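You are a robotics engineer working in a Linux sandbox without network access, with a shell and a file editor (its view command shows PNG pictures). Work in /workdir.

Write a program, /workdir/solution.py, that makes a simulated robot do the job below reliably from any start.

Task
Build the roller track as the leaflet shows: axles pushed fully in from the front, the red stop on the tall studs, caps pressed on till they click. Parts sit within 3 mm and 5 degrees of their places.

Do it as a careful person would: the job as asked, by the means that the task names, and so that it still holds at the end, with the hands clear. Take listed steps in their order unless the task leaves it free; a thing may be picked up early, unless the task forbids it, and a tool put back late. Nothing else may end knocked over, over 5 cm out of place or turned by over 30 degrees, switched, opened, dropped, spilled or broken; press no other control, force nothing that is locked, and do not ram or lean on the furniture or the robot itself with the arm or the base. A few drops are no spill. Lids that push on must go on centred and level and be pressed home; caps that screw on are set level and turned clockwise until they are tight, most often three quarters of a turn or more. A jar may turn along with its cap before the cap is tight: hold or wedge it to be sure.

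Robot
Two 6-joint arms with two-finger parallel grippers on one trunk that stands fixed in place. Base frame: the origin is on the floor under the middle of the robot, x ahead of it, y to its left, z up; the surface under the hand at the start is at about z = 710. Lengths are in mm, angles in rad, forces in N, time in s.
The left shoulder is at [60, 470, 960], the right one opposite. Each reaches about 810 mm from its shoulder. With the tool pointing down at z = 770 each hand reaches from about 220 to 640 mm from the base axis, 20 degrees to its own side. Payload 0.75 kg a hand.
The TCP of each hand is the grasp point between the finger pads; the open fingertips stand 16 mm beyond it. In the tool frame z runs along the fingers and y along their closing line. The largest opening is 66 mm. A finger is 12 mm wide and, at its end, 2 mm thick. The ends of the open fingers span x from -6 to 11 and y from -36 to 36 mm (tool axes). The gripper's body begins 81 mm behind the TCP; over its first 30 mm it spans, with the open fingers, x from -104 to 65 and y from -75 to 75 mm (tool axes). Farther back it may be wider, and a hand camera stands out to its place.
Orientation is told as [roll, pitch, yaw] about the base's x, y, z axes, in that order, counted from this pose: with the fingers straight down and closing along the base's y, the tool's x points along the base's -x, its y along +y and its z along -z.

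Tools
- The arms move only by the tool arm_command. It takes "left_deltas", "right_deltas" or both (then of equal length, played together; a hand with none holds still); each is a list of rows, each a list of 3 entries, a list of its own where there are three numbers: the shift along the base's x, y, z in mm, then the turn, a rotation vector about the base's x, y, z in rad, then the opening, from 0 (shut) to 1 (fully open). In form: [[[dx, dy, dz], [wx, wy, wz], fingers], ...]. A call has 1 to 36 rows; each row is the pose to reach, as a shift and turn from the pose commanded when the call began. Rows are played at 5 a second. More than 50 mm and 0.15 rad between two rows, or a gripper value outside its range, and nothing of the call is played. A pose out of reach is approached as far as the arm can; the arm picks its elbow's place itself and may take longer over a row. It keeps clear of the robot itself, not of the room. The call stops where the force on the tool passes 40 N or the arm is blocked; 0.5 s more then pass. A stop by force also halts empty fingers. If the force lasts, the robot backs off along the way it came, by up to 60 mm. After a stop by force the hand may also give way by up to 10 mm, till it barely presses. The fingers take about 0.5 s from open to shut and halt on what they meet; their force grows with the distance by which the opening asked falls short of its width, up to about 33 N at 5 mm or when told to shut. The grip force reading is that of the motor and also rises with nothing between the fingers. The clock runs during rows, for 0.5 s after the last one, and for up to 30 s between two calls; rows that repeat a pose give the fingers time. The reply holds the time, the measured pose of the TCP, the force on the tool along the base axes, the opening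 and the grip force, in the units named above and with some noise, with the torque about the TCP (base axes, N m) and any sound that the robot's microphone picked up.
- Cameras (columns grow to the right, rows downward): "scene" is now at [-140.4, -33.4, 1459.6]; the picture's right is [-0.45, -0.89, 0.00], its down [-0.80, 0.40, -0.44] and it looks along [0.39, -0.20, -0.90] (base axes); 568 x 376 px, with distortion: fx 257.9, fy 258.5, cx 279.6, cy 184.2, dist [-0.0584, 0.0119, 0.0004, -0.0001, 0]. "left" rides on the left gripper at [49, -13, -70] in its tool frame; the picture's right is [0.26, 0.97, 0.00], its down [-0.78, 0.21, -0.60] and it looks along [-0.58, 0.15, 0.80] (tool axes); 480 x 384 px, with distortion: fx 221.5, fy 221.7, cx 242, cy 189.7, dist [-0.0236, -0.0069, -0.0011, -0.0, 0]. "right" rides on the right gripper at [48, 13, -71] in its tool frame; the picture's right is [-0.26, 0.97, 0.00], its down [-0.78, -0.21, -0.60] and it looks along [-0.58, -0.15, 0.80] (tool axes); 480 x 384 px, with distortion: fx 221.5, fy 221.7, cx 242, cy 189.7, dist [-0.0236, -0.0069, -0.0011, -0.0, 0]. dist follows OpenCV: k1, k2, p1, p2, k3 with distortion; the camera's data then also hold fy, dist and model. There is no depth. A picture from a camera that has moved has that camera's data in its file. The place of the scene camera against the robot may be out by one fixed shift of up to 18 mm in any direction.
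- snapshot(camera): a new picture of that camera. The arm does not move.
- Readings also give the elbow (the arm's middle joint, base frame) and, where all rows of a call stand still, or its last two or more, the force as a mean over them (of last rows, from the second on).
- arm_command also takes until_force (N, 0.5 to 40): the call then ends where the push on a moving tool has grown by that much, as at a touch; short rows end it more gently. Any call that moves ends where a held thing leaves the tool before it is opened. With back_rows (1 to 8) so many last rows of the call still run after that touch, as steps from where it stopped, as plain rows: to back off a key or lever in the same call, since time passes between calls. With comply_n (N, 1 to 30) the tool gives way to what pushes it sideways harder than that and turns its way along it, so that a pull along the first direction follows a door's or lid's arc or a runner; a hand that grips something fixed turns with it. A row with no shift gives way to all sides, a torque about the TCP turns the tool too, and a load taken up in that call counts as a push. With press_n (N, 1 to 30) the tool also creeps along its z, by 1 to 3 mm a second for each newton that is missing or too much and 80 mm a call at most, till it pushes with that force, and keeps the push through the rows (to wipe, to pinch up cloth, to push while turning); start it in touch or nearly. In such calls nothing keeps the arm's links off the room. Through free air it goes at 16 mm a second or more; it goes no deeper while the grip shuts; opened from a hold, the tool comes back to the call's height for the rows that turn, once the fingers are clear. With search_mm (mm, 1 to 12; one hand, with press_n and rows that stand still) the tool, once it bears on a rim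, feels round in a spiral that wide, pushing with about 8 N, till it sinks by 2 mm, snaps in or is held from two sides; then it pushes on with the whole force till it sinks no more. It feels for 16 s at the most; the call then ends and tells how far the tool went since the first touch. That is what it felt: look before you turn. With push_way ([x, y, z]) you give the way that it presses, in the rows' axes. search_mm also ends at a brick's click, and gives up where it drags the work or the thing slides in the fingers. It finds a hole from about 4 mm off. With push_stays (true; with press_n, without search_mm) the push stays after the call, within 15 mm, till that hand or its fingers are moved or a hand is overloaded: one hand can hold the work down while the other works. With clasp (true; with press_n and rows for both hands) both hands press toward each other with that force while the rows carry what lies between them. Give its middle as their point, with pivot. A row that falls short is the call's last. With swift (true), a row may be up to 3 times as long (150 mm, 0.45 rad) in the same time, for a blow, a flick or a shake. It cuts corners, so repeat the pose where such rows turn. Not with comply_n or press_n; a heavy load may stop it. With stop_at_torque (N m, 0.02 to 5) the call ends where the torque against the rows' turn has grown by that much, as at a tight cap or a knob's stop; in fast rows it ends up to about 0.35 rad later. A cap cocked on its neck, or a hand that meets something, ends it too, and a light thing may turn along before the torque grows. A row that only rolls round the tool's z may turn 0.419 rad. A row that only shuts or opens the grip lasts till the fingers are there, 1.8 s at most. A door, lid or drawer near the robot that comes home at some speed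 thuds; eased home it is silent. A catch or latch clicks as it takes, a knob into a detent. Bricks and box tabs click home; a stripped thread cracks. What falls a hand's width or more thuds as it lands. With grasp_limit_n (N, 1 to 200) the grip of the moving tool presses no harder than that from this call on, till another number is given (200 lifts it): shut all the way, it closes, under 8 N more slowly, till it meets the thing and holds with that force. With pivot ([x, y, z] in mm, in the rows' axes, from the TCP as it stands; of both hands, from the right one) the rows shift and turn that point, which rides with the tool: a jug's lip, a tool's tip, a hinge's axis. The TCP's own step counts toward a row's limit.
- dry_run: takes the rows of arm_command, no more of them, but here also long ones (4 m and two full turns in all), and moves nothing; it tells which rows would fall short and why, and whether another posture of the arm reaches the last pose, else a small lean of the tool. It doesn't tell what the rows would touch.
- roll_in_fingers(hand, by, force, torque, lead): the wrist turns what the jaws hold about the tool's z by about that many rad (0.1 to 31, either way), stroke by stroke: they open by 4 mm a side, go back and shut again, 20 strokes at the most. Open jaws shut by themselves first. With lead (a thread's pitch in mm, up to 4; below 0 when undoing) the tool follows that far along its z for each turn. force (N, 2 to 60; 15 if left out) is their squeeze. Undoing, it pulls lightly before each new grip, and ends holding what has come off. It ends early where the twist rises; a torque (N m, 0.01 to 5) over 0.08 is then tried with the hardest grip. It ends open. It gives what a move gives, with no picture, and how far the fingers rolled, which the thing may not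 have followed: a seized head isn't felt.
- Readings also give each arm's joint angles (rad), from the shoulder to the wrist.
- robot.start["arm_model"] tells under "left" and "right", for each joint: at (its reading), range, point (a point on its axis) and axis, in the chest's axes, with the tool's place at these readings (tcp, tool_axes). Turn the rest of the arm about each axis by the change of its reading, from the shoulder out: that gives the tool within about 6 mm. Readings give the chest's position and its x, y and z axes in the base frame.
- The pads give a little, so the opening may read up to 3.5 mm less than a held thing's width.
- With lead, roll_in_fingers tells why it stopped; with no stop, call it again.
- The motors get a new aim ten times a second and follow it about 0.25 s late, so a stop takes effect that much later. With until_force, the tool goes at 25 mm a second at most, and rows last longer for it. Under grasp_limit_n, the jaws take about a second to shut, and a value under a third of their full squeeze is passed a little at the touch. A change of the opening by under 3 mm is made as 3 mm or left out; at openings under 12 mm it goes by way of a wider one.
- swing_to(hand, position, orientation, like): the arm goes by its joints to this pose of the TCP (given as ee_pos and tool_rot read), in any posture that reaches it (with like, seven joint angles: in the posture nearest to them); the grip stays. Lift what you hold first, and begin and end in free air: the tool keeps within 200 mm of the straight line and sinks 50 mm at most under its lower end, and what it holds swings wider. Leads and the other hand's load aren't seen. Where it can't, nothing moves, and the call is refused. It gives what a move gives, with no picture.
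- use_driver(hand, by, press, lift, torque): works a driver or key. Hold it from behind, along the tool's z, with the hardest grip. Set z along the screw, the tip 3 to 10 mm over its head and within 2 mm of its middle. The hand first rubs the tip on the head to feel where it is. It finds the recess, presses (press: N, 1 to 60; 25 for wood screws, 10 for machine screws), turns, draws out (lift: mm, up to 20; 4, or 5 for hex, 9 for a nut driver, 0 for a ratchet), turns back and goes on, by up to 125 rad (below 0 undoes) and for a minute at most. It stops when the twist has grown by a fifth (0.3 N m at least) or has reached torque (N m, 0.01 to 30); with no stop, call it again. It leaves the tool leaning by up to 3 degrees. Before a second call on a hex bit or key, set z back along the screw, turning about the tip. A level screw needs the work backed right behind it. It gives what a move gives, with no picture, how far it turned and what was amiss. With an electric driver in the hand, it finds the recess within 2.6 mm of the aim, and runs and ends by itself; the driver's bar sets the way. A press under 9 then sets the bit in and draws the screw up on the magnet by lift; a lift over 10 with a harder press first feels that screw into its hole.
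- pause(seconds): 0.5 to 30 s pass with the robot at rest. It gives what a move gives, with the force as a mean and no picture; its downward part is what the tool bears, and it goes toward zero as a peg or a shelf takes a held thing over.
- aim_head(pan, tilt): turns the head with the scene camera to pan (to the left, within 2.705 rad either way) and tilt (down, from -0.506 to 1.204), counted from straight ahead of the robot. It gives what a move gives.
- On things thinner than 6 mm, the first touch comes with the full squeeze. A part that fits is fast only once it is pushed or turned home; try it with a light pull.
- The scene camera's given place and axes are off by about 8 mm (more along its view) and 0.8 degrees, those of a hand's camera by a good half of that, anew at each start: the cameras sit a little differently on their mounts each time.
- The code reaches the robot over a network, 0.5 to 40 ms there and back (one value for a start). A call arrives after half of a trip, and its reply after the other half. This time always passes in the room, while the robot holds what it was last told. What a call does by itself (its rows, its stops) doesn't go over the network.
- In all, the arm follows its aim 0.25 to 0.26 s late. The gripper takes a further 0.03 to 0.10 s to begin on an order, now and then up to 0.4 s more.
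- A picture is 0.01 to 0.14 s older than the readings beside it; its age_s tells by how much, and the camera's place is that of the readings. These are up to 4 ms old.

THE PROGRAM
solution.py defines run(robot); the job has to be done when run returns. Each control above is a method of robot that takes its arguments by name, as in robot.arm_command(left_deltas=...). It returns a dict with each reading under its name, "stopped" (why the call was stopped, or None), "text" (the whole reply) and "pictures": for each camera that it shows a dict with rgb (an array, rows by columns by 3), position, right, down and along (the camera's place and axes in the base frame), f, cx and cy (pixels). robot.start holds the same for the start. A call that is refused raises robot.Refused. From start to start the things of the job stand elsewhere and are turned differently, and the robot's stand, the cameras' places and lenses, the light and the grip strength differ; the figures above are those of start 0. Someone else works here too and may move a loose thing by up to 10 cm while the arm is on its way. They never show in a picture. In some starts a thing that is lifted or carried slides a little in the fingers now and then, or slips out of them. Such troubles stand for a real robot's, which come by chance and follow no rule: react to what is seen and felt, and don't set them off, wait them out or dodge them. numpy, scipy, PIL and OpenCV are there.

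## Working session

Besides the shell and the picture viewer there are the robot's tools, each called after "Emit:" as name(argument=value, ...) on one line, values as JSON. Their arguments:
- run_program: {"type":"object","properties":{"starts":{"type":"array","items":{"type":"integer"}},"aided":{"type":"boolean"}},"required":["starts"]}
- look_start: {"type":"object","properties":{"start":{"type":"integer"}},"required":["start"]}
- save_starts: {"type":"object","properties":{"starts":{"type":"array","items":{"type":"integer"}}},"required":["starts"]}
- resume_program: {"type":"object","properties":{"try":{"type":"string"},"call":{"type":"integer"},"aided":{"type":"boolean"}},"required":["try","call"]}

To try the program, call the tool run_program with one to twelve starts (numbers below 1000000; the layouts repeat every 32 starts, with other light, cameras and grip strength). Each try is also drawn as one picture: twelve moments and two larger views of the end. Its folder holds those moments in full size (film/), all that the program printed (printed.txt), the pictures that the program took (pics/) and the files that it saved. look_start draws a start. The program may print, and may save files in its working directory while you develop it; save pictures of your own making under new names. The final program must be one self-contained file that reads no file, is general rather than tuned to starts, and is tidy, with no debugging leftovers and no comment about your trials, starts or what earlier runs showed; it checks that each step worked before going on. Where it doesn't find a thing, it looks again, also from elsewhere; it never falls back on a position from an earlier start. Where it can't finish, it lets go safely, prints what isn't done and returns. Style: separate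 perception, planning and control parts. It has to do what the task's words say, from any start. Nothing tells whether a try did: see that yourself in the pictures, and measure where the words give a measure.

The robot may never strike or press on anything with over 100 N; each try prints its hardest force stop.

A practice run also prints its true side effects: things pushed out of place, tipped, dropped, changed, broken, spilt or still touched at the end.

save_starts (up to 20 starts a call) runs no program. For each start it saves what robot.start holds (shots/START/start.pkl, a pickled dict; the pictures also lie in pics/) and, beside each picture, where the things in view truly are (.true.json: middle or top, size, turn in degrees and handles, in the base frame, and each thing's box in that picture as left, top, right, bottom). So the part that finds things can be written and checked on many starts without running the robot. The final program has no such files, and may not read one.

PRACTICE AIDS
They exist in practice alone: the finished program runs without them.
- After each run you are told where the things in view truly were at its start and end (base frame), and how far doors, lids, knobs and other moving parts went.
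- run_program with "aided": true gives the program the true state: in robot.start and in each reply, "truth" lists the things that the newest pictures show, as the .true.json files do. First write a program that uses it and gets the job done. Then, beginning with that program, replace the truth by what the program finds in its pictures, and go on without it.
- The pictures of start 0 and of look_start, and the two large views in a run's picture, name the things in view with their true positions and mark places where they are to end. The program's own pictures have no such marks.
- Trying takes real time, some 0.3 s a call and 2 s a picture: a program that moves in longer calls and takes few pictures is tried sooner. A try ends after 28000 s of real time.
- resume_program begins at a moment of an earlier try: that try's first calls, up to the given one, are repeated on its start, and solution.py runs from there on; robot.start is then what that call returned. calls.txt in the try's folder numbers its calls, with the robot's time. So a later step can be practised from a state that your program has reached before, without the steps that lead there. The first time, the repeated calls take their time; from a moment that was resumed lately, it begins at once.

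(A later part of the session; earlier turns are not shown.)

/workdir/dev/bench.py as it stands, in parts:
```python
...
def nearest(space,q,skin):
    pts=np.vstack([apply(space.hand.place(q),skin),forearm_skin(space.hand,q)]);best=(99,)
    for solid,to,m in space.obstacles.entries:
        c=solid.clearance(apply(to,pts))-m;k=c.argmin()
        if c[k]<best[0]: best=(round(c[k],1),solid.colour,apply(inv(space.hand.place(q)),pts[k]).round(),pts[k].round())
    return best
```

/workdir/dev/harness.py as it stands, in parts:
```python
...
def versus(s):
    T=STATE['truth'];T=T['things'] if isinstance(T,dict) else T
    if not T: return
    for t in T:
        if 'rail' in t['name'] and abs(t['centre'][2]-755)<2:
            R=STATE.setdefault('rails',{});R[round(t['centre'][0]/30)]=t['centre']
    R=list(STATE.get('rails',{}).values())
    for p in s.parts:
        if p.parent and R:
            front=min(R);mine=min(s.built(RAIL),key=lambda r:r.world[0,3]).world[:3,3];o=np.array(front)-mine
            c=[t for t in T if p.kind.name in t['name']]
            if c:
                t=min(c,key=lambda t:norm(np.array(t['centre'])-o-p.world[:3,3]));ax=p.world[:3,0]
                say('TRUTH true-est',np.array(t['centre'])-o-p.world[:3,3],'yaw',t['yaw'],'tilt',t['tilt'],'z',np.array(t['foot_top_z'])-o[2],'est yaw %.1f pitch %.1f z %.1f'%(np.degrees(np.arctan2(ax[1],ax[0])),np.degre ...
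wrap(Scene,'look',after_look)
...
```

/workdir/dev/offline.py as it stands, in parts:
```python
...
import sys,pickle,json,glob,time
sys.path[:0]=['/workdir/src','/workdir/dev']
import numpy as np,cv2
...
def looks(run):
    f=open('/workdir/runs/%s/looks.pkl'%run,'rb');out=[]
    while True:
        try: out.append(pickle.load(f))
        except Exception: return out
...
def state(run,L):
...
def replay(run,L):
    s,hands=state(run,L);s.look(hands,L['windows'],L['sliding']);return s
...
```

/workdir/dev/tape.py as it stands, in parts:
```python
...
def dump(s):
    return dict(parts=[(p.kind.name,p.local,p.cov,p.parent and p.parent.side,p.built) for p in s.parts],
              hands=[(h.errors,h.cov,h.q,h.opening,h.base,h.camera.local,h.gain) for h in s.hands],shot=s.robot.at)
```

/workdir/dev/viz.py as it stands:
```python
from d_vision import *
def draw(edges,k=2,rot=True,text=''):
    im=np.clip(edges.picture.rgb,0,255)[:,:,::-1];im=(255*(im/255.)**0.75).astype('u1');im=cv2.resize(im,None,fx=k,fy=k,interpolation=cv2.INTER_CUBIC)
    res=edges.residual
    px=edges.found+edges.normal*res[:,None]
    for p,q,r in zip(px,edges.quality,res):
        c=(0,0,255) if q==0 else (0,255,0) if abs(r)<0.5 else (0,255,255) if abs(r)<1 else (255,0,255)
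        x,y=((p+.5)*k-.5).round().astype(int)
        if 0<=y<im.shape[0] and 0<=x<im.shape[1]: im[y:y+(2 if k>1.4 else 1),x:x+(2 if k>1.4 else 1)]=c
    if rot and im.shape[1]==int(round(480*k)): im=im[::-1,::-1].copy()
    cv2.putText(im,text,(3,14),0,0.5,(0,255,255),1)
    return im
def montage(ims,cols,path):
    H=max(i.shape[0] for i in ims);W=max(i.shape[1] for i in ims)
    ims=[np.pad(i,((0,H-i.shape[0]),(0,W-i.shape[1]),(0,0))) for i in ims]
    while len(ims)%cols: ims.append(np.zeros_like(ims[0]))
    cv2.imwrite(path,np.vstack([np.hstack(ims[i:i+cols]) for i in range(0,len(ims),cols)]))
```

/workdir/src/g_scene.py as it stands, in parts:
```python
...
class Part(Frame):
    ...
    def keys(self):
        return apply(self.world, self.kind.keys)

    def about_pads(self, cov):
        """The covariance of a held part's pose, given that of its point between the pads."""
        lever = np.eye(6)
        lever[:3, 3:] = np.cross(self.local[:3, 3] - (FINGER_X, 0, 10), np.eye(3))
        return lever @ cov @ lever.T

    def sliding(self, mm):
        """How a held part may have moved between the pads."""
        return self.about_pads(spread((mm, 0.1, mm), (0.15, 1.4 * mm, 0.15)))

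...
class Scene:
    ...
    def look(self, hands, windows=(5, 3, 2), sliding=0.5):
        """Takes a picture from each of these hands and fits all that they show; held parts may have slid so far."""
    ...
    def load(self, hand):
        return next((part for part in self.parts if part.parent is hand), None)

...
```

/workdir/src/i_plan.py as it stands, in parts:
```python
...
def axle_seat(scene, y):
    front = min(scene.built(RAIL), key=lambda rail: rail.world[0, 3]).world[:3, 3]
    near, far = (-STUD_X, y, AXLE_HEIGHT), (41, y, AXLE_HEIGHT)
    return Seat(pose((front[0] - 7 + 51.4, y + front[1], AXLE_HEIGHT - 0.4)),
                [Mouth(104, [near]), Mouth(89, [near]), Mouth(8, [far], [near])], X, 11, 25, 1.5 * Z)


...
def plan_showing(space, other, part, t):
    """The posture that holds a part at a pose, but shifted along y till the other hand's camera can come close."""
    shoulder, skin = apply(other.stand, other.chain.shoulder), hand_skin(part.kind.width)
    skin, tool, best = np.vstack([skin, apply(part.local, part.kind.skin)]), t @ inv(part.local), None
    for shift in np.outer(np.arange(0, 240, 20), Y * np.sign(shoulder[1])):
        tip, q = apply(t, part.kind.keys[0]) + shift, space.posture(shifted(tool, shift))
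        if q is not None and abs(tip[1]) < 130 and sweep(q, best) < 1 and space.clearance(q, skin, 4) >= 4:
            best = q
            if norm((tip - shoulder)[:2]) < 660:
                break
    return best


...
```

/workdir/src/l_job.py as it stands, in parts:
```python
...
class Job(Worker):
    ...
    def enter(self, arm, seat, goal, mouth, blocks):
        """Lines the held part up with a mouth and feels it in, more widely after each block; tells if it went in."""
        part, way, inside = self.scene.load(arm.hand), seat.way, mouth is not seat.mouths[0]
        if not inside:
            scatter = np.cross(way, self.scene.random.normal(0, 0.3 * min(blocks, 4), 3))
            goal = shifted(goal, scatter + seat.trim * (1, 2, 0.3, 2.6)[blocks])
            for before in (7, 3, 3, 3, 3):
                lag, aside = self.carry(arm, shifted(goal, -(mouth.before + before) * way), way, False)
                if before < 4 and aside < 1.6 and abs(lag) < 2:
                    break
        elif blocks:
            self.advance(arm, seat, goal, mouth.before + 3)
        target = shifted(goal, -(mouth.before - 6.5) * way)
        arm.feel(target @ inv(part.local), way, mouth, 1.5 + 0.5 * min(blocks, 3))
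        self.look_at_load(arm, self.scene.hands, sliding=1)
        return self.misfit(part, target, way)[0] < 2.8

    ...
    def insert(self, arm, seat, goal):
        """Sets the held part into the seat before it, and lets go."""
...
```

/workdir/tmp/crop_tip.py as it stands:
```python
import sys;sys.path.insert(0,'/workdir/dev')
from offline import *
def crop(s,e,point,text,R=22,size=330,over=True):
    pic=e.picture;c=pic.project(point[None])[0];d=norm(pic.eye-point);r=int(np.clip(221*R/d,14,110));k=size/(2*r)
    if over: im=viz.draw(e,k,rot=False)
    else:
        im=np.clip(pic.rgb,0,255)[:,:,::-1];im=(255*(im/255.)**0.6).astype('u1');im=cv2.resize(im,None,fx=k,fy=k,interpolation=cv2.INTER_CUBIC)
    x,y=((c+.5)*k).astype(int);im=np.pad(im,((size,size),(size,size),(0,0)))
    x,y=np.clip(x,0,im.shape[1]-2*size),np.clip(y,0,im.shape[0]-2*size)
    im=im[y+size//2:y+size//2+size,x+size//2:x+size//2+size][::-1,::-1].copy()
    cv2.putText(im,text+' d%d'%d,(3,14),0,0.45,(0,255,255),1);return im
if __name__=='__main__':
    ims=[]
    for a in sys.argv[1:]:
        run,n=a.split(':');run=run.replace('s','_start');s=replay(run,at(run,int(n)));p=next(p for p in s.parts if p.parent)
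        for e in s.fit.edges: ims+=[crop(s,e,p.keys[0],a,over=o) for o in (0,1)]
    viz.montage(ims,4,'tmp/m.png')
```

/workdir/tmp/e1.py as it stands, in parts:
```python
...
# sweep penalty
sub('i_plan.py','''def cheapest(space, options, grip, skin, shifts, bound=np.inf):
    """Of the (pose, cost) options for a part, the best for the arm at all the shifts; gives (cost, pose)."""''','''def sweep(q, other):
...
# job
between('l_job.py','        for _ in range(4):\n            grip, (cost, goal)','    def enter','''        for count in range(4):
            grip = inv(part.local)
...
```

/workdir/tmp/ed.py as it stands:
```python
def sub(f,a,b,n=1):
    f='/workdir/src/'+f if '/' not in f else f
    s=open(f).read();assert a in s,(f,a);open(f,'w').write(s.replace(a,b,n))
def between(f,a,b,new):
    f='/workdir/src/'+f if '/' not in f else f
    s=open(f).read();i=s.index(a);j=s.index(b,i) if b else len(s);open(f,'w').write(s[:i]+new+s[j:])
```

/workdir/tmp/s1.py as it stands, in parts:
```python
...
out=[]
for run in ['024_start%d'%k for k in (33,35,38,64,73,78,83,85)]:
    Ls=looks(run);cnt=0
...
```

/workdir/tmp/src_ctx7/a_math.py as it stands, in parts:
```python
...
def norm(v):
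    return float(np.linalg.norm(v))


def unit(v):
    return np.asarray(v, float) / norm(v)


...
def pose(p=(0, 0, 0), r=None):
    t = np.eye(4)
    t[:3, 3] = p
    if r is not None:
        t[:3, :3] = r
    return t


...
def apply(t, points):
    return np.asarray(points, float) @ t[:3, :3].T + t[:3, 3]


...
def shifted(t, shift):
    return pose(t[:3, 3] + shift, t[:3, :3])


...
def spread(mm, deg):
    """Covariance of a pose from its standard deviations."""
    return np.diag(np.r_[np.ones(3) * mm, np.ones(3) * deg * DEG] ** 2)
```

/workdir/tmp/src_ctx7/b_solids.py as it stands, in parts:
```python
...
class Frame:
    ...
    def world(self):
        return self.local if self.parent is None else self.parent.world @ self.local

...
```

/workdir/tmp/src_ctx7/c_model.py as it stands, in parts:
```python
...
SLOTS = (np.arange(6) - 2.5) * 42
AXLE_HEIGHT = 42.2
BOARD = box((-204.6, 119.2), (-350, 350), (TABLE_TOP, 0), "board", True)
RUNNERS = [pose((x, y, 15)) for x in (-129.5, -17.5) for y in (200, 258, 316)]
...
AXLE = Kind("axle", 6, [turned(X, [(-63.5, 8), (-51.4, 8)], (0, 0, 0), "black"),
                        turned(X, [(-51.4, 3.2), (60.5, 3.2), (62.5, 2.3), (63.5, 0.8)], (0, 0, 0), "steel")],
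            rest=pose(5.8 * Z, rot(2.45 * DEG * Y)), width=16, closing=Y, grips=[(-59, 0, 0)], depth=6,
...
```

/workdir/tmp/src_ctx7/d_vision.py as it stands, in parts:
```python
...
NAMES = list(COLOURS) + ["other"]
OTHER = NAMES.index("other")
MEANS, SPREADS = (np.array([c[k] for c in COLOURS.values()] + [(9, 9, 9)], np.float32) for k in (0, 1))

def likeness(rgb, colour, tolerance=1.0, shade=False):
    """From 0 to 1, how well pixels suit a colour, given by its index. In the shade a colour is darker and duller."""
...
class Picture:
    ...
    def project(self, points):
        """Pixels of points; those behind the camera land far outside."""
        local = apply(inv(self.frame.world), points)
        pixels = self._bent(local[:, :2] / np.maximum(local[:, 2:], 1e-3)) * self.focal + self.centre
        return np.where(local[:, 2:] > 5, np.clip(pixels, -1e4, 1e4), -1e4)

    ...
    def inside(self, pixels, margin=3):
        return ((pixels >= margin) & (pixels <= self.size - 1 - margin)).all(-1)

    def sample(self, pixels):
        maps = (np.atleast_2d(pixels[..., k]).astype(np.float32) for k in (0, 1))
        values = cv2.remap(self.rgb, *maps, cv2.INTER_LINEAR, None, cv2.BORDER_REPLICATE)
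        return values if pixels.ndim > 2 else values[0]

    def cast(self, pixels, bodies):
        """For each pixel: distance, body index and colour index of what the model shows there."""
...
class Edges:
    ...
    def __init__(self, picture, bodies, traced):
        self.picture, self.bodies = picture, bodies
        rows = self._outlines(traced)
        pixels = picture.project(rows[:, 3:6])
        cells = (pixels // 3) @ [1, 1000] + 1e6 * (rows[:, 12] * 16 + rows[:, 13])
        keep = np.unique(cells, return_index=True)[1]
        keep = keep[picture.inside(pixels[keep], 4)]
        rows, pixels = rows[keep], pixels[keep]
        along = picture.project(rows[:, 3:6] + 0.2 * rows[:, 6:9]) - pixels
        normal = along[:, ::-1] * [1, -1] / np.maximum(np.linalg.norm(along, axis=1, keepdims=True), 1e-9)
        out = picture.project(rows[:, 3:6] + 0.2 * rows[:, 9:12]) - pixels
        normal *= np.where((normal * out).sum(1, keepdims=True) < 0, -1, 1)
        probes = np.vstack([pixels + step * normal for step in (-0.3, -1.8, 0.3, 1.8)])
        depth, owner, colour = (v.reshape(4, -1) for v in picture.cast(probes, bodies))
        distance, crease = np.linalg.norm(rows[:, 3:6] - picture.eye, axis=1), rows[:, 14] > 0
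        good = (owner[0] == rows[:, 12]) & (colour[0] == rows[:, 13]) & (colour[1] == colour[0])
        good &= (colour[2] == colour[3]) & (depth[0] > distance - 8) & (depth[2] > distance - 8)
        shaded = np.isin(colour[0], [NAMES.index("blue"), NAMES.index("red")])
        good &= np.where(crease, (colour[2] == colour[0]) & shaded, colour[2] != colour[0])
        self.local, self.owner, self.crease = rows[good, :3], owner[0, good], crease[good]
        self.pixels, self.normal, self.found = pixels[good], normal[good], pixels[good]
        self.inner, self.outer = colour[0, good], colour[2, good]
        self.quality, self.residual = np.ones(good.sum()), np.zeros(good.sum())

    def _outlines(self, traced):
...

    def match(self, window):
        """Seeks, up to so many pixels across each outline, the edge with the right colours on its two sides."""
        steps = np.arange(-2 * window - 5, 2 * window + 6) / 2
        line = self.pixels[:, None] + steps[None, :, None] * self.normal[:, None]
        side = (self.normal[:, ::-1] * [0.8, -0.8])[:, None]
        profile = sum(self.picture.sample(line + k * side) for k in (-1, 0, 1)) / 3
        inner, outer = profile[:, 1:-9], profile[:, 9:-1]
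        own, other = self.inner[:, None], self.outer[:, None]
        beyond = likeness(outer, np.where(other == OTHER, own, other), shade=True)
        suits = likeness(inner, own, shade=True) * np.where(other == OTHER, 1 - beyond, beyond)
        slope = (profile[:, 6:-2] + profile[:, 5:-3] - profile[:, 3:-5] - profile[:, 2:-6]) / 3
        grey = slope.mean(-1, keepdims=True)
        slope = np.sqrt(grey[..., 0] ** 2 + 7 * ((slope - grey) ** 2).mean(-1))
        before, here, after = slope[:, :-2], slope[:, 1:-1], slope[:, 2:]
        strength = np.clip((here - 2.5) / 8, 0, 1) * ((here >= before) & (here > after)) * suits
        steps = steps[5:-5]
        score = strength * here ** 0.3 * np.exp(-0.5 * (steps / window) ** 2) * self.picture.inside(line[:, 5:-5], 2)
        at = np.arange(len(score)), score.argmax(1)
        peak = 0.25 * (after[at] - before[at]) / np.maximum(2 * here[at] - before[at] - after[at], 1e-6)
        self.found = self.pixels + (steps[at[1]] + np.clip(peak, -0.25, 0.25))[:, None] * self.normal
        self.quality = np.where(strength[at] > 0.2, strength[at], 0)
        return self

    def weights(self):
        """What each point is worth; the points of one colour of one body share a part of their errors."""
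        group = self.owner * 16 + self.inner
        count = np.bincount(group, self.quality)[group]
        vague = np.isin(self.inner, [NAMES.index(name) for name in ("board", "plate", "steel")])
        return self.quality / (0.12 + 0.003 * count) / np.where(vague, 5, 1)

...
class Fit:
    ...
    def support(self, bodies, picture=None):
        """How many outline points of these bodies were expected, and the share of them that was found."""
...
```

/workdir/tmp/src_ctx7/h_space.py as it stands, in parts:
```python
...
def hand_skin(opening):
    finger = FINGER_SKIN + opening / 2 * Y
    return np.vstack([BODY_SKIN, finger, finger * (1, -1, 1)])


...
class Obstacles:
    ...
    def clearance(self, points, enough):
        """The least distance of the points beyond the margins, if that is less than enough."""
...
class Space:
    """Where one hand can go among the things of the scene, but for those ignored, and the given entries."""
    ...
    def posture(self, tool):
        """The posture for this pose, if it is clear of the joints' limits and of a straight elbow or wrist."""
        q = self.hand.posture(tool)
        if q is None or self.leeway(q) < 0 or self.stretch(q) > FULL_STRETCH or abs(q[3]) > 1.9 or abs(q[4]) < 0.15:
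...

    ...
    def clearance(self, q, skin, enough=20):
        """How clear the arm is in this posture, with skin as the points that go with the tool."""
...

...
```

View /workdir/tmp/m.png

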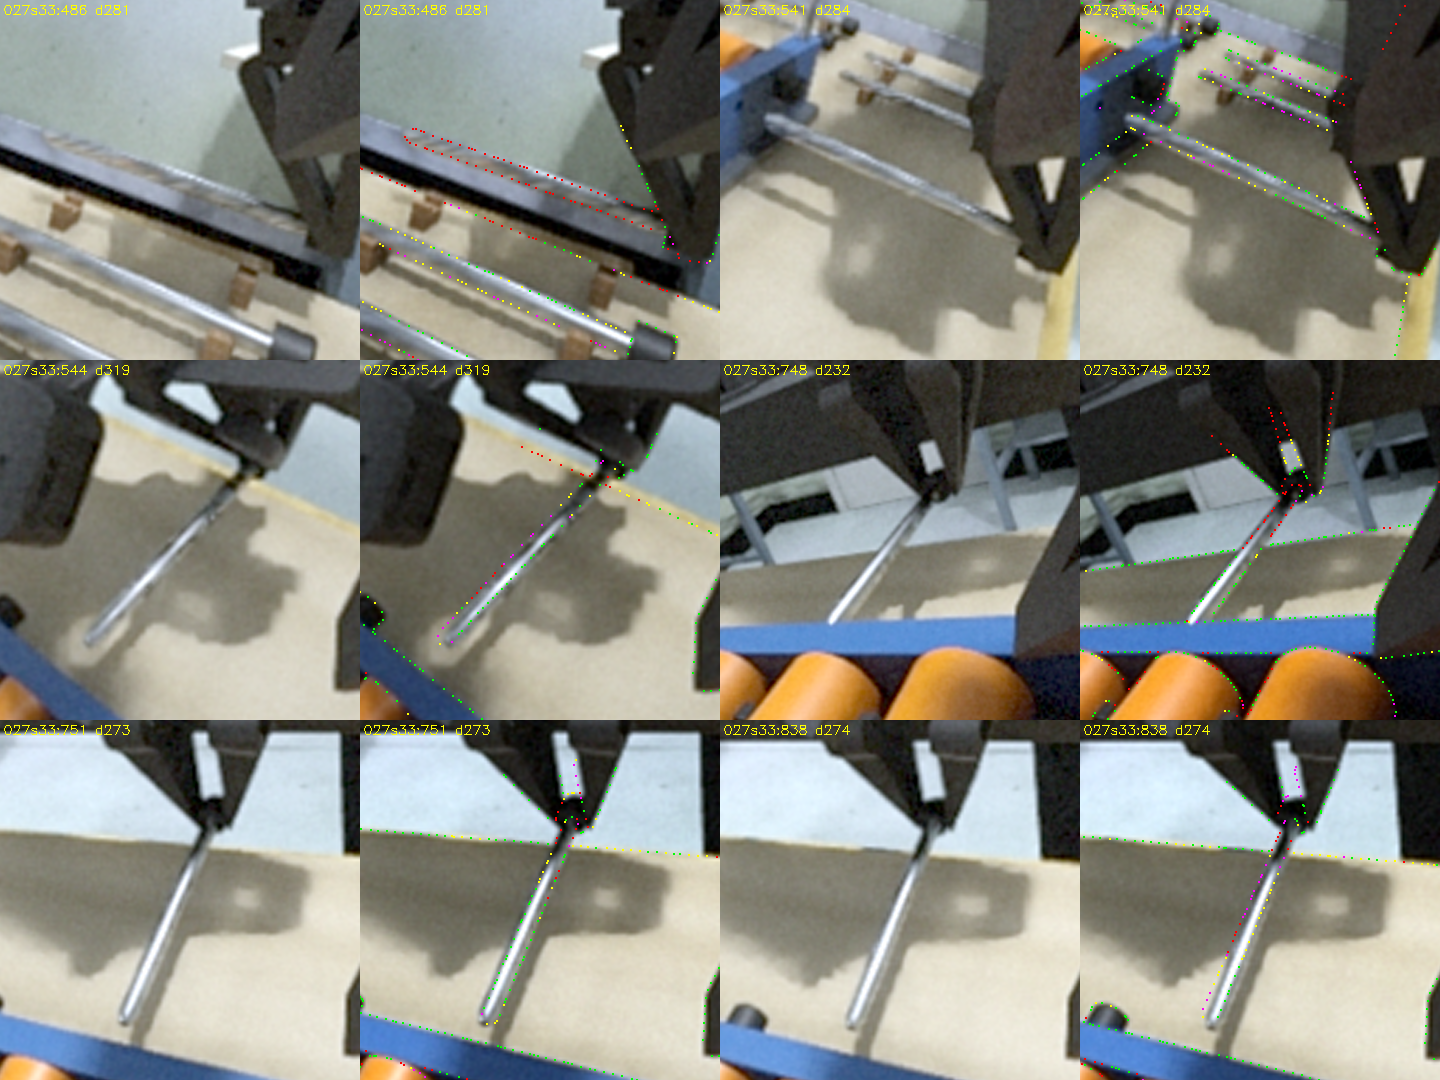

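```bash
cd /workdir && cat > tmp/s2.py <<'EOF'
import sys;sys.path.insert(0,'/workdir/dev')
from offline import *
offs=np.arange(-7,7.01,0.25);out=[]
for run in ['024_start%d'%k for k in (33,35,38,64,73,83,85)]:
    Ls=looks(run);cnt=0
    for L in Ls:
        ax=[p for p in L['parts'] if p[0]=='axle' and p[3] is None and not p[4]]
        if len(ax)<1: continue
        s,hands=state(run,L)
        if not any(min(norm(h.camera.world[:3,3]-p[1][:3,3]) for p in ax)<210 for h in hands): continue
        s=replay(run,L)
        for pic in s.pictures:
          for p in s.parts:
            if p.kind is AXLE and p.parent is None and not p.built:
                t=min(SADDLES,key=lambda t:norm((t-p.world)[:3,3]))
                if norm((t-p.world)[:3,3])>3: continue
                for x in (-15,0,15):
                    c=t[:3,3]*(1,1,0)+(x,0,12.0);v=(pic.eye-c)*(0,1,1);d=norm(pic.eye-c)
                    if d>210: continue
                    v=unit(v);n=np.cross(X,v);n*=np.sign(n[2]) or 1;e=np.degrees(np.arcsin(v[2]))
                    px=pic.project(c+offs[:,None]*n)
                    if not pic.inside(px).all(): continue
                    dep,own,col=pic.cast(px,s.bodies)
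                    if not np.isin(col,[NAMES.index('board'),NAMES.index('steel')]).all(): continue
                    out.append((e,d,pic.sample(px),run,norm(px[-1]-px[0])/14))
        cnt+=1
        if cnt>=25: break
pickle.dump(out,open('tmp/prof.pkl','wb'));print(len(out),np.histogram([o[0] for o in out],np.arange(0,91,15))[0])
rows=[]
for lo,hi in ((15,45),(45,60),(60,75),(75,91)):
    sel=[o for o in out if lo<=o[0]<hi][::1];sel=sel[::len(sel)//40+1]
    if not sel: continue
    im=np.clip(np.array([o[2] for o in sel]),0,255).astype('u1')[:,:,::-1];im=cv2.resize(im,(len(offs)*6,400),interpolation=cv2.INTER_NEAREST)
    for o in (-3.2,0,3.2): im[::6,int((o+7)*4*6+3)]=(0,0,255)
    cv2.putText(im,'e %d-%d'%(lo,hi),(3,14),0,0.5,(0,255,255),1);rows.append(im)
cv2.imwrite('tmp/m.png',np.hstack(rows))
EOF
time python3 tmp/s2.py
```

```text
140 [ 0  0 44 52  4 40]
real	0m37.061s
user	0m36.491s
sys	0m0.260s
```

View /workdir/tmp/m.png

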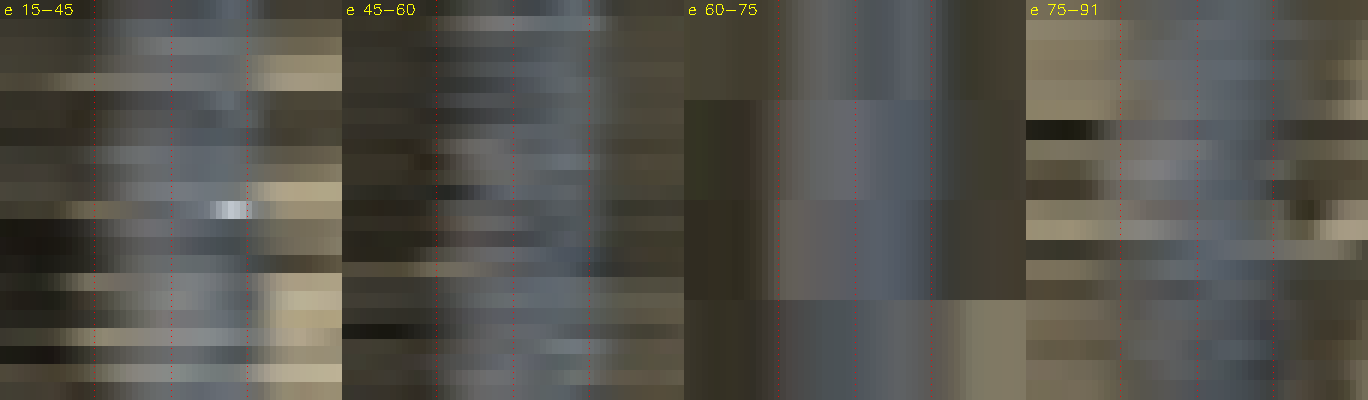

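```bash
cd /workdir && cat > tmp/s3.py <<'EOF'
import sys;sys.path.insert(0,'/workdir/dev')
from offline import *
import re
# old estimates + truth -> absolute truth per look
out={}
for run in ('025_start33','026_start35','027_start33'):
    T={}
    for l in open('/workdir/runs/%s/log.txt'%run):
        m=re.match(r'\s*(\d+).*TRUTH true-est \[(.*?)\] yaw (\S+) tilt (\S+)',l)
        if m: T[int(m[1])]=(np.array(m[2].split(),float),float(m[3]),float(m[4]))
    Ls=looks(run)
    for L,N in zip(Ls,Ls[1:]):
        if L['n'] in T and len(L['sides'])==2:
            # estimate after the look: replay with the frozen or free part
            s,h=state(run,L);p=next((p for p in s.parts if p.parent),None);q=[x for x in N['parts'] if x[3]]
            if p is None or not q: continue
            p.firm=np.allclose(q[0][1],p.local);s.look(h,L['windows'],L['sliding'])
            d,yaw,tilt=T[L['n']];c=p.world[:3,3]+d
            if c[0]<-115: out[run,L['n']]=(c,yaw+90,tilt-90)
pickle.dump(out,open('tmp/axtruth.pkl','wb'));print(len(out))
EOF
time python3 tmp/s3.py
cat > tmp/e2.py <<'EOF'
from ed import *
sub('c_model.py',"AXLE_HEIGHT = 42.2\n","AXLE_HEIGHT, SHAFT_RADIUS = 42.2, 3.4\n")
sub('c_model.py',"[(-51.4, 3.2), (60.5, 3.2), (62.5, 2.3), (63.5, 0.8)], (0, 0, 0), \"steel\")]","[(-51.4, SHAFT_RADIUS), (60.5, SHAFT_RADIUS), (63.5, 1.5)], (0, 0, 0), \"steel\")]")
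sub('d_vision.py',"OTHER = NAMES.index(\"other\")\n","OTHER, STEEL = NAMES.index(\"other\"), NAMES.index(\"steel\")\n")
sub('d_vision.py','''        self.local, self.owner, self.crease =''','''        good &= (colour[0] != STEEL) | (colour[2] == NAMES.index("board"))
        self.local, self.owner, self.crease =''')
sub('d_vision.py','''        self.inner, self.outer = colour[0, good], colour[2, good]
''','''        self.inner, self.outer = colour[0, good], colour[2, good]
        self.scale = picture.focal[0] / (picture.frame.world[:3, 2] @ (rows[good, 3:6] - picture.eye).T)
''')
between('d_vision.py','    def match(self, window):','    def weights','''    def _profile(self, at, steps):
        """The colours so many pixels outside these outline points."""
        line = self.pixels[at, None] + steps[..., None] * self.normal[at, None]
        side = (self.normal[at, ::-1] * [0.8, -0.8])[:, None]
        return sum(self.picture.sample(line + k * side) for k in (-1, 0, 1)) / 3

    def _steps_in_colour(self, at, window):
        """At each half pixel across the outlines: how steep the colour is, and how like the expected edge."""
        profile = self._profile(at, np.arange(-2 * window - 5, 2 * window + 6) / 2)
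        inner, outer = profile[:, 1:-9], profile[:, 9:-1]
        own, other = self.inner[at, None], self.outer[at, None]
        beyond = likeness(outer, np.where(other == OTHER, own, other), shade=True)
        suits = likeness(inner, own, shade=True) * np.where(other == OTHER, 1 - beyond, beyond)
        slope = (profile[:, 6:-2] + profile[:, 5:-3] - profile[:, 3:-5] - profile[:, 2:-6]) / 3
        grey = slope.mean(-1, keepdims=True)
        slope = np.sqrt(grey[..., 0] ** 2 + 7 * ((slope - grey) ** 2).mean(-1))
        return slope, suits * np.clip((slope[:, 1:-1] - 2.5) / 8, 0, 1)

    def _bands_of_steel(self, at, window):
        """The same for a shaft, whose gleams hide its edges: it is a band that is bluer than the board beside it."""
        steps, radius = np.arange(-2 * window - 1, 2 * window + 2) / 2, SHAFT_RADIUS * self.scale[at, None]
        across = [share * radius for share in (-0.6, -0.2, 0.2, 0.6)] + [radius + 1.2, -radius - 1.2]
        logs = np.log([self._profile(at, steps + offset - radius) + 8 for offset in across])
        band, flanks = np.split(logs[..., 2] - logs[..., 0], [4])
        contrast = (band.mean(0) - flanks.max(0))[:, 1:-1]
        return np.maximum(band.mean(0) - flanks.mean(0), 0), np.clip((contrast - 0.03) / 0.1, 0, 1)

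    def match(self, window):
        """Seeks, up to so many pixels across each outline, the edge with the right colours on its two sides."""
        steps, self.found = np.arange(-2 * window, 2 * window + 1) / 2, self.pixels.copy()
        for at, signal in ((self.inner != STEEL, self._steps_in_colour), (self.inner == STEEL, self._bands_of_steel)):
            if at.any():
                height, strength = signal(at, window)
                before, here, after = height[:, :-2], height[:, 1:-1], height[:, 2:]
                strength = strength * ((here >= before) & (here > after))
                inside = self.picture.inside(self.pixels[at, None] + steps[:, None] * self.normal[at, None], 2)
                score = strength * here ** 0.3 * np.exp(-0.5 * (steps / window) ** 2) * inside
                best = np.arange(len(score)), score.argmax(1)
                peak = (after - before)[best] / np.maximum((2 * here - before - after)[best], 1e-6)
                self.found[at] += (steps[best[1]] + np.clip(peak, -1, 1) / 4)[:, None] * self.normal[at]
                self.quality[at] = np.where(strength[best] > 0.2, strength[best], 0)
        return self

''')
EOF
PYTHONPATH=$PYTHONPATH:tmp python3 tmp/e2.py
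cat > tmp/s4.py <<'EOF'
import sys;sys.path.insert(0,'/workdir/dev');sys.path.insert(0,'/workdir/tmp')
from offline import *
from crop_tip import crop
T=pickle.load(open('tmp/axtruth.pkl','rb'));ims=[]
for a in sys.argv[1:]:
    run,n=a.split(':');run=run.replace('s','_start');L=at(run,int(n));s,h=state(run,L);p=next(p for p in s.parts if p.parent)
    p.cov=p.sliding(2)+p.about_pads(spread(0.3,1.5));s.look(h,(8,5,3,2),0.2)
    c,yaw,tilt=T[run,L['n']];ax=np.array([1,np.tan(yaw*DEG),np.tan(tilt*DEG)])
    e=next(e for e in s.fit.edges if e.picture.frame.parent is not p.parent)
    print(a,'true-est centre',c-p.world[:3,3],'yaw %.1f'%(yaw-p.world[1,0]/DEG),'pitch %.1f'%(tilt-p.world[2,0]/DEG),'tip in tool',apply(p.local,p.kind.keys[0]),['%d/%.2f'%s.fit.support([p],pic) for pic in s.pictures],e.picture.eye-p.keys[0])
    ims+=[crop(s,e,p.keys[1],a,R=80,size=360,over=1) for e in s.fit.edges]
viz.montage(ims,4,'tmp/m.png')
EOF
python3 tmp/s4.py 027s33:541 027s33:544 027s33:748 027s33:751 027s33:835 027s33:838
```

```text
  register 0.01 383/0.42 [ 0.2 -0.2  1.2  0.  -0.   0. ]
  register 1 383/0.42 [ 0.2 -0.3  1.2  0.  -0.   0. ]
  register 0.003 383/0.42 [ 0.2 -0.2  1.2  0.  -0.   0. ]
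  register 0.03 383/0.42 [ 0.2 -0.3  1.2  0.  -0.   0. ]
  register 0 383/0.42 [ 0.2 -0.2  1.2  0.  -0.   0. ]
  register 0.01 377/0.60 [-0.4 -0.4  0.3  0.   0.   0. ]
  register 1 379/0.63 [-0.4 -0.5  0.3  0.   0.   0. ]
  register 0.003 376/0.62 [-0.4 -0.4  0.3  0.   0.   0. ]
  register 0.03 377/0.62 [-0.4 -0.4  0.3  0.   0.   0. ]
  register 0 378/0.61 [-0.4 -0.4  0.3  0.   0.   0. ]
  register 0.01 432/0.58 [ 0.4  0.3  0.1  0.  -0.  -0. ]
  register 1 432/0.59 [ 0.4  0.3  0.1  0.  -0.   0. ]
  register 0.003 432/0.59 [ 0.4  0.3  0.1  0.  -0.   0. ]
  register 0.03 432/0.60 [ 0.4  0.3  0.1  0.  -0.   0. ]
  register 0 432/0.58 [ 0.4  0.3  0.1  0.  -0.  -0. ]
  register 0.01 414/0.43 [-0.5 -0.7  0.1 -0.   0.  -0. ]
  register 1 411/0.44 [-0.5 -0.7  0.1 -0.   0.  -0. ]
  register 0.003 414/0.43 [-0.5 -0.7  0.1 -0.   0.  -0. ]
  register 0.03 414/0.43 [-0.5 -0.7  0.1 -0.   0.  -0. ]
  register 0 416/0.43 [-0.5 -0.7  0.1 -0.   0.  -0. ]
154
027s33:541 true-est centre [ 0.4  2.7 -0.1] yaw 1.2 pitch 0.7 tip in tool [-117.2   -5.2  -20.2] ['61/0.90', '41/0.78'] [-100.8  245.   138. ]
027s33:544 true-est centre [-0.5  2.2  1.9] yaw 1.3 pitch 2.5 tip in tool [-118.6   -5.6  -15.6] ['65/0.92', '40/0.82'] [ 66.5 160.3 247.6]
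027s33:748 true-est centre [-1.  -1.7 -1.6] yaw 0.0 pitch -1.2 tip in tool [125.5  -0.2   6.9] ['34/0.76', '96/0.78'] [117.8 116.1  86.2]
027s33:751 true-est centre [ 0.5 -2.  -0.6] yaw 0.1 pitch -1.8 tip in tool [124.9  -0.4   7.4] ['65/0.92', '97/0.76'] [ 96.5  98.8 197.5]
027s33:835 true-est centre [-1.1 -0.6 -1.6] yaw 0.4 pitch -0.7 tip in tool [126.3  -0.    6.1] ['32/0.69', '97/0.78'] [151.4 145.4 115.9]
027s33:838 true-est centre [-0.4 -0.4  0.1] yaw 0.3 pitch -1.6 tip in tool [125.7  -0.2   5.8] ['62/0.92', '95/0.78'] [ 97.5  98.6 201.1]
real	1m10.286s
user	1m8.004s
sys	0m2.029s
```

View /workdir/tmp/m.png

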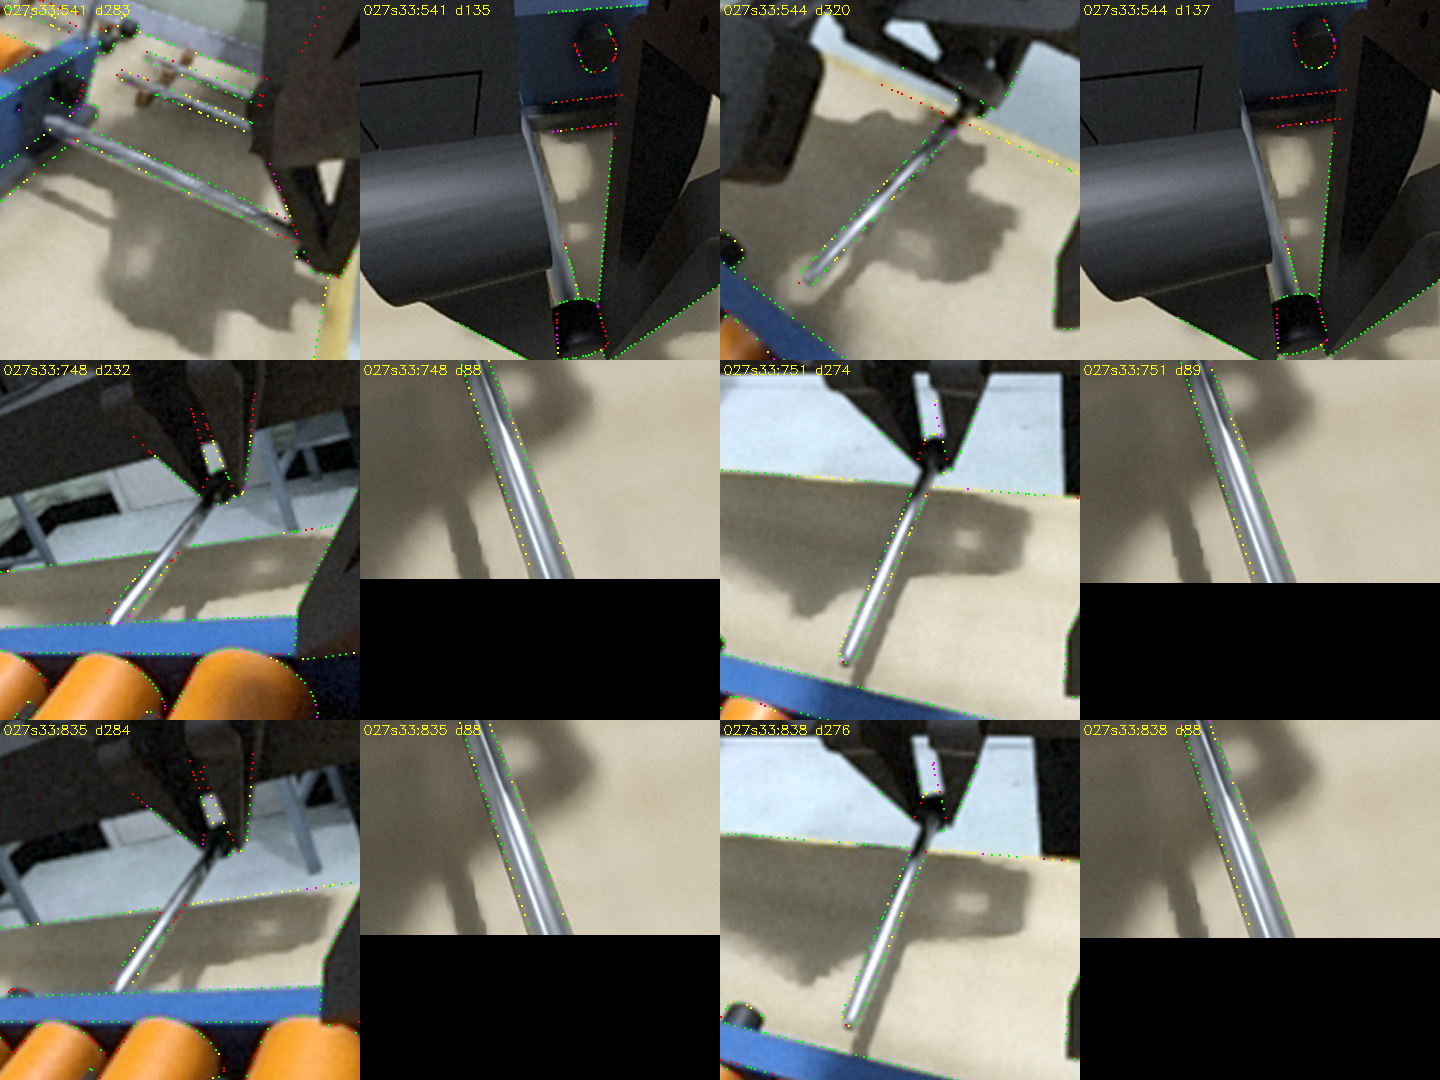

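```bash
cd /workdir && cat > tmp/s5.py <<'EOF'
import sys;sys.path.insert(0,'/workdir/dev');sys.path.insert(0,'/workdir/tmp')
from offline import *
T=pickle.load(open('tmp/axtruth.pkl','rb'))
for a in sys.argv[1:]:
    run,ns=a.split(':');run=run.replace('s','_start');keep=None
    for n in ns.split(','):
        L=at(run,int(n));s,h=state(run,L);p=next(p for p in s.parts if p.parent)
        if keep is None:
            r=p.local[:3,:3];sq=rot(np.cross(r[:,1],Y*np.sign(r[1,1])))@r;head=apply(p.local,(-59,0,0))*(1,0,1)
            p.local=pose(head+sq@(59,0,0),sq);p.cov=p.sliding(2)+p.about_pads(spread(0.3,1))
        else: p.local,p.cov=keep
        s.look(h,(8,5,3,2),0.2);keep=p.local,p.cov
        c,yaw,tilt=T[run,L['n']]
        print(run,n,'true-est centre',c-p.world[:3,3],'yaw %.1f'%(yaw-p.world[1,0]/DEG),'pitch %.1f'%(tilt-p.world[2,0]/DEG),'tip in tool',apply(p.local,p.kind.keys[0]),['%d/%.2f'%s.fit.support([p],pic) for pic in s.pictures])
EOF
python3 tmp/s5.py 027s33:541,544 027s33:597,600 027s33:654,657 027s33:748,751 027s33:835,838
cat > tmp/s6.py <<'EOF'
import sys;sys.path.insert(0,'/workdir/dev')
from bench import *
run='027_start33';L=at(run,483);s=replay(run,L);p=next(p for p in s.parts if p.parent);h=p.parent
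seat=axle_seat(s,-63);sp=Space(s,h);cost,goal=seat.best(sp,AXLE,inv(p.local),start=h.q);t=shifted(goal,-seat.stroke*X)
skin=np.vstack([hand_skin(16),apply(p.local,AXLE.skin)])
for dy in range(0,240,40):
    q=sp.posture(shifted(t@inv(p.local),dy*Y));print(dy,q,q is not None and nearest(sp,q,skin),q is not None and PLATFORM.clearance(apply(h.chain.pose(q),skin)).min())
EOF
python3 tmp/s6.py
```

```text
027_start33 541 true-est centre [ 0.4  1.9 -0.5] yaw 0.4 pitch 0.3 tip in tool [-117.    -3.5  -20.9] ['61/0.90', '40/0.78']
027_start33 544 true-est centre [-0.1  0.9 -0.8] yaw 0.2 pitch 0.8 tip in tool [-117.3   -3.   -19.9] ['60/0.88', '38/0.71']
027_start33 597 true-est centre [ 0.2  1.7 -0.5] yaw 0.5 pitch 0.5 tip in tool [-117.1   -3.3  -20. ] ['47/0.89', '42/0.79']
027_start33 600 true-est centre [ 0.6  1.9 -0.8] yaw 0.8 pitch 0.7 tip in tool [-117.2   -3.8  -19.5] ['20/1.00', '42/0.81']
027_start33 654 true-est centre [-1.   1.4 -1.8] yaw 0.6 pitch 0.8 tip in tool [-115.9   -3.   -22. ] ['17/0.82', '39/0.79']
027_start33 657 true-est centre [-0.6  1.3 -0.8] yaw 0.4 pitch 1.2 tip in tool [-116.3   -2.4  -21. ] ['62/0.82', '39/0.74']
027_start33 748 true-est centre [-1.1 -1.7 -1.7] yaw -0.0 pitch -1.1 tip in tool [125.6  -0.3   6.9] ['35/0.77', '96/0.77']
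027_start33 751 true-est centre [-0.2 -1.9 -1.3] yaw -0.1 pitch -1.0 tip in tool [125.6  -0.4   7.4] ['61/0.93', '96/0.76']
027_start33 835 true-est centre [-1.3 -0.6 -1.8] yaw 0.3 pitch -0.5 tip in tool [126.5  -0.1   6.2] ['31/0.68', '96/0.79']
027_start33 838 true-est centre [-1.2 -0.3 -0.3] yaw 0.2 pitch -0.6 tip in tool [126.4  -0.2   6.4] ['62/0.84', '96/0.78']
0 [0.9 0.5 2.  0.3 0.9 0.7] (np.float64(14.2), 'blue', array([-117.,   -5.,  -20.]), array([-69., -64.,  41.])) 6.487308808997394
40 [1.  0.5 1.9 0.3 0.9 0.8] (np.float64(14.1), 'blue', array([-117.,   -5.,  -20.]), array([-69., -24.,  41.])) 6.457001954208052
80 [1.  0.6 1.7 0.3 1.  0.8] (np.float64(14.1), 'blue', array([-117.,   -5.,  -20.]), array([-69.,  16.,  41.])) 6.440644234461914
120 [1.1 0.7 1.5 0.3 1.1 0.9] (np.float64(14.1), 'blue', array([-117.,   -5.,  -20.]), array([-69.,  56.,  41.])) 6.437688624013571
160 [1.1 0.8 1.3 0.3 1.2 1. ] (np.float64(14.1), 'blue', array([-117.,   -5.,  -20.]), array([-69.,  96.,  41.])) 6.446136734538155
200 [1.1 0.9 1.1 0.3 1.3 1. ] (np.float64(14.1), 'blue', array([-117.,   -5.,  -20.]), array([-69., 136.,  41.])) 6.462437189936753
```

```bash
cd /workdir && cat > tmp/e3.py <<'EOF'
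from ed import *
sub('i_plan.py',"space.clearance(q, skin, 4) >= 4:","space.clearance(q, skin, 4) > 1:")
sub('d_vision.py',"""        self.scale = picture""","""        self.upward = rows[good, 11] / np.linalg.norm(rows[good, 9:12], axis=1)
        self.scale = picture""")
sub('d_vision.py','''        """The same for a shaft, whose gleams hide its edges: it is a band that is bluer than the board beside it."""''','''        """The same for a shaft, whose gleams hide its edges: it is a band that is bluer than the board beside it.

        Its underside mirrors the board, so the band lies a little above its middle.
        """''')
sub('d_vision.py','''        logs = np.log([self._profile(at, steps + offset - radius) + 8 for offset in across])''','''        middle = radius * (0.25 * self.upward[at, None] - 1)
        logs = np.log([self._profile(at, middle + offset + steps) + 8 for offset in across])''')
sub('i_plan.py',"X, 11, 25, 1.5 * Z)","X, 11, 25, 1.2 * Z)")
sub('l_job.py',"seat.trim * (1, 2, 0.3, 2.6)[blocks]","seat.trim * (1, 2.3, 0, 3)[blocks]")
EOF
PYTHONPATH=$PYTHONPATH:tmp python3 tmp/e3.py; python3 tmp/s5.py 027s33:541,544 027s33:748,751 027s33:835,838 | cut -c1-110
```

```text
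027_start33 541 true-est centre [0.3 2.2 0.4] yaw 0.6 pitch 0.8 tip in tool [-117.5   -4.   -19.5] ['68/0.90',
027_start33 544 true-est centre [-0.3  1.1 -0.1] yaw 0.3 pitch 1.2 tip in tool [-117.7   -3.3  -18.8] ['62/0.9
027_start33 748 true-est centre [-0.8 -1.6 -0.8] yaw 0.2 pitch -0.8 tip in tool [125.3   0.    8.4] ['37/0.70'
027_start33 751 true-est centre [ 0.2 -1.8 -0.1] yaw 0.1 pitch -0.7 tip in tool [125.2  -0.1   9. ] ['64/0.91'
027_start33 835 true-est centre [-1.2 -0.5 -1. ] yaw 0.4 pitch 0.1 tip in tool [126.3   0.1   8. ] ['36/0.64',
027_start33 838 true-est centre [-0.9 -0.2  0.7] yaw 0.3 pitch 0.0 tip in tool [126.2   0.    8.2] ['64/0.88',
```

Emit:
resume_program(try="runs/024_start33", call=472, aided=true)

```text
start 33: the program ran to its end; ended at 780 s after 230 calls; force stops 0; side effects: none; picture: runs/028_start33/film.png
truly, at the start (base frame, mm): blue side rail middle [259.0, -105.0, 743.0], turned -90.0 degrees; blue side rail middle [307.0, -105.0, 743.0], turned -90.0 degrees; orange roller middle [289.0, 211.0, 737.0], turned -90.0 degrees; headed axle middle [304.0, -319.0, 734.0], turned -90.0 degrees; orange roller middle [289.0, 153.0, 737.0], turned -90.0 degrees; headed axle middle [304.0, -369.0, 734.0], turned -90.0 degrees; orange roller middle [289.0, 95.0, 737.0], turned -90.0 degrees; headed axle middle [304.0, -419.0, 734.0], turned -90.0 degrees; orange roller middle [401.0, 211.0, 737.0], turned -90.0 degrees; headed axle middle [456.0, -319.0, 734.0], turned -90.0 degrees; orange roller middle [401.0, 153.0, 737.0], turned -90.0 degrees; headed axle middle [456.0, -369.0, 734.0], turned -90.0 degrees; orange roller middle [401.0, 95.0, 737.0], turned -90.0 degrees; headed axle middle [456.0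, -419.0, 734.0], turned -90.0 degrees; red end stop middle [522.0, -105.0, 733.0], turned -90.0 degrees; yellow stud cap middle [499.0, 215.0, 730.0], turned -90.0 degrees
truly, at the end (base frame, mm): blue side rail middle [371.0, -106.0, 755.0], turned -90.0 degrees; blue side rail middle [467.0, -105.0, 755.0], turned -90.0 degrees; orange roller middle [419.0, -43.0, 763.0], turned -90.0 degrees; headed axle middle [304.0, -319.0, 734.0], turned -90.0 degrees; orange roller middle [420.0, -168.0, 763.0], turned -90.0 degrees; headed axle middle [304.0, -369.0, 734.0], turned -90.0 degrees; orange roller middle [420.0, -210.0, 763.0], turned -90.0 degrees; headed axle middle [415.0, -168.0, 764.0], turned -90.0 degrees; orange roller middle [420.0, -127.0, 763.0], turned 90.0 degrees; headed axle middle [415.0, -210.0, 764.0], turned -90.0 degrees; orange roller middle [420.0, -84.0, 763.0], turned -90.0 degrees; headed axle middle [415.0, -84.0, 764.0], turned -90.0 degrees; orange roller middle [418.0, 1.0, 762.0], turned -90.0 degrees; headed axle middle [415.0, -126.0, 764.0], turned -90.0 degrees; red end stop middle [522.0, -105.0, 733.0], turned -90.0 degrees; yellow stud cap middle [499.0, 215.0, 730.0], turned -90.0 degrees
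```

Emit:
resume_program(try="runs/024_start35", call=501, aided=true)

```text
start 35: the program ran to its end; ended at 1174 s after 491 calls; force stops 0; side effects: none; picture: runs/029_start35/film.png
truly, at the start (base frame, mm): blue side rail middle [358.0, -205.0, 743.0], turned -90.0 degrees; blue side rail middle [406.0, -205.0, 743.0], turned -90.0 degrees; orange roller middle [389.0, 111.0, 737.0], turned -90.0 degrees; headed axle middle [404.0, -420.0, 734.0], turned -90.0 degrees; orange roller middle [389.0, 53.0, 737.0], turned -90.0 degrees; headed axle middle [404.0, -470.0, 734.0], turned -90.0 degrees; orange roller middle [388.0, -5.0, 737.0], turned -90.0 degrees; headed axle middle [404.0, -520.0, 734.0], turned -90.0 degrees; orange roller middle [501.0, 111.0, 737.0], turned -90.0 degrees; headed axle middle [556.0, -420.0, 734.0], turned -90.0 degrees; orange roller middle [501.0, 53.0, 737.0], turned -90.0 degrees; headed axle middle [556.0, -470.0, 734.0], turned -90.0 degrees; orange roller middle [500.0, -5.0, 737.0], turned -90.0 degrees; headed axle middle [556.0, -520.0, 734.0], turned -90.0 degrees; red end stop middle [621.0, -205.0, 733.0], turned -90.0 degrees; yellow stud cap middle [599.0, 115.0, 730.0], turned -90.0 degrees
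truly, at the end (base frame, mm): blue side rail middle [568.0, -204.0, 755.0], turned -90.0 degrees; blue side rail middle [472.0, -204.0, 755.0], turned -90.0 degrees; orange roller middle [520.0, -226.0, 763.0], turned -90.0 degrees; headed axle middle [404.0, -420.0, 734.0], turned -90.0 degrees; orange roller middle [521.0, -267.0, 763.0], turned -90.0 degrees; headed axle middle [515.0, -267.0, 764.0], turned -90.0 degrees; orange roller middle [520.0, -309.0, 763.0], turned -90.0 degrees; headed axle middle [515.0, -309.0, 764.0], turned -90.0 degrees; orange roller middle [520.0, -183.0, 763.0], turned -90.0 degrees; headed axle middle [556.0, -420.0, 734.0], turned -90.0 degrees; orange roller middle [520.0, -141.0, 763.0], turned -90.0 degrees; headed axle middle [515.0, -226.0, 764.0], turned -90.0 degrees; orange roller middle [519.0, -99.0, 763.0], turned -90.0 degrees; headed axle middle [515.0, -183.0, 764.0], turned -90.0 degrees; red end stop middle [622.0, -205.0, 733.0], turned -90.0 degrees; yellow stud cap middle [599.0, 115.0, 730.0], turned -90.0 degrees
```

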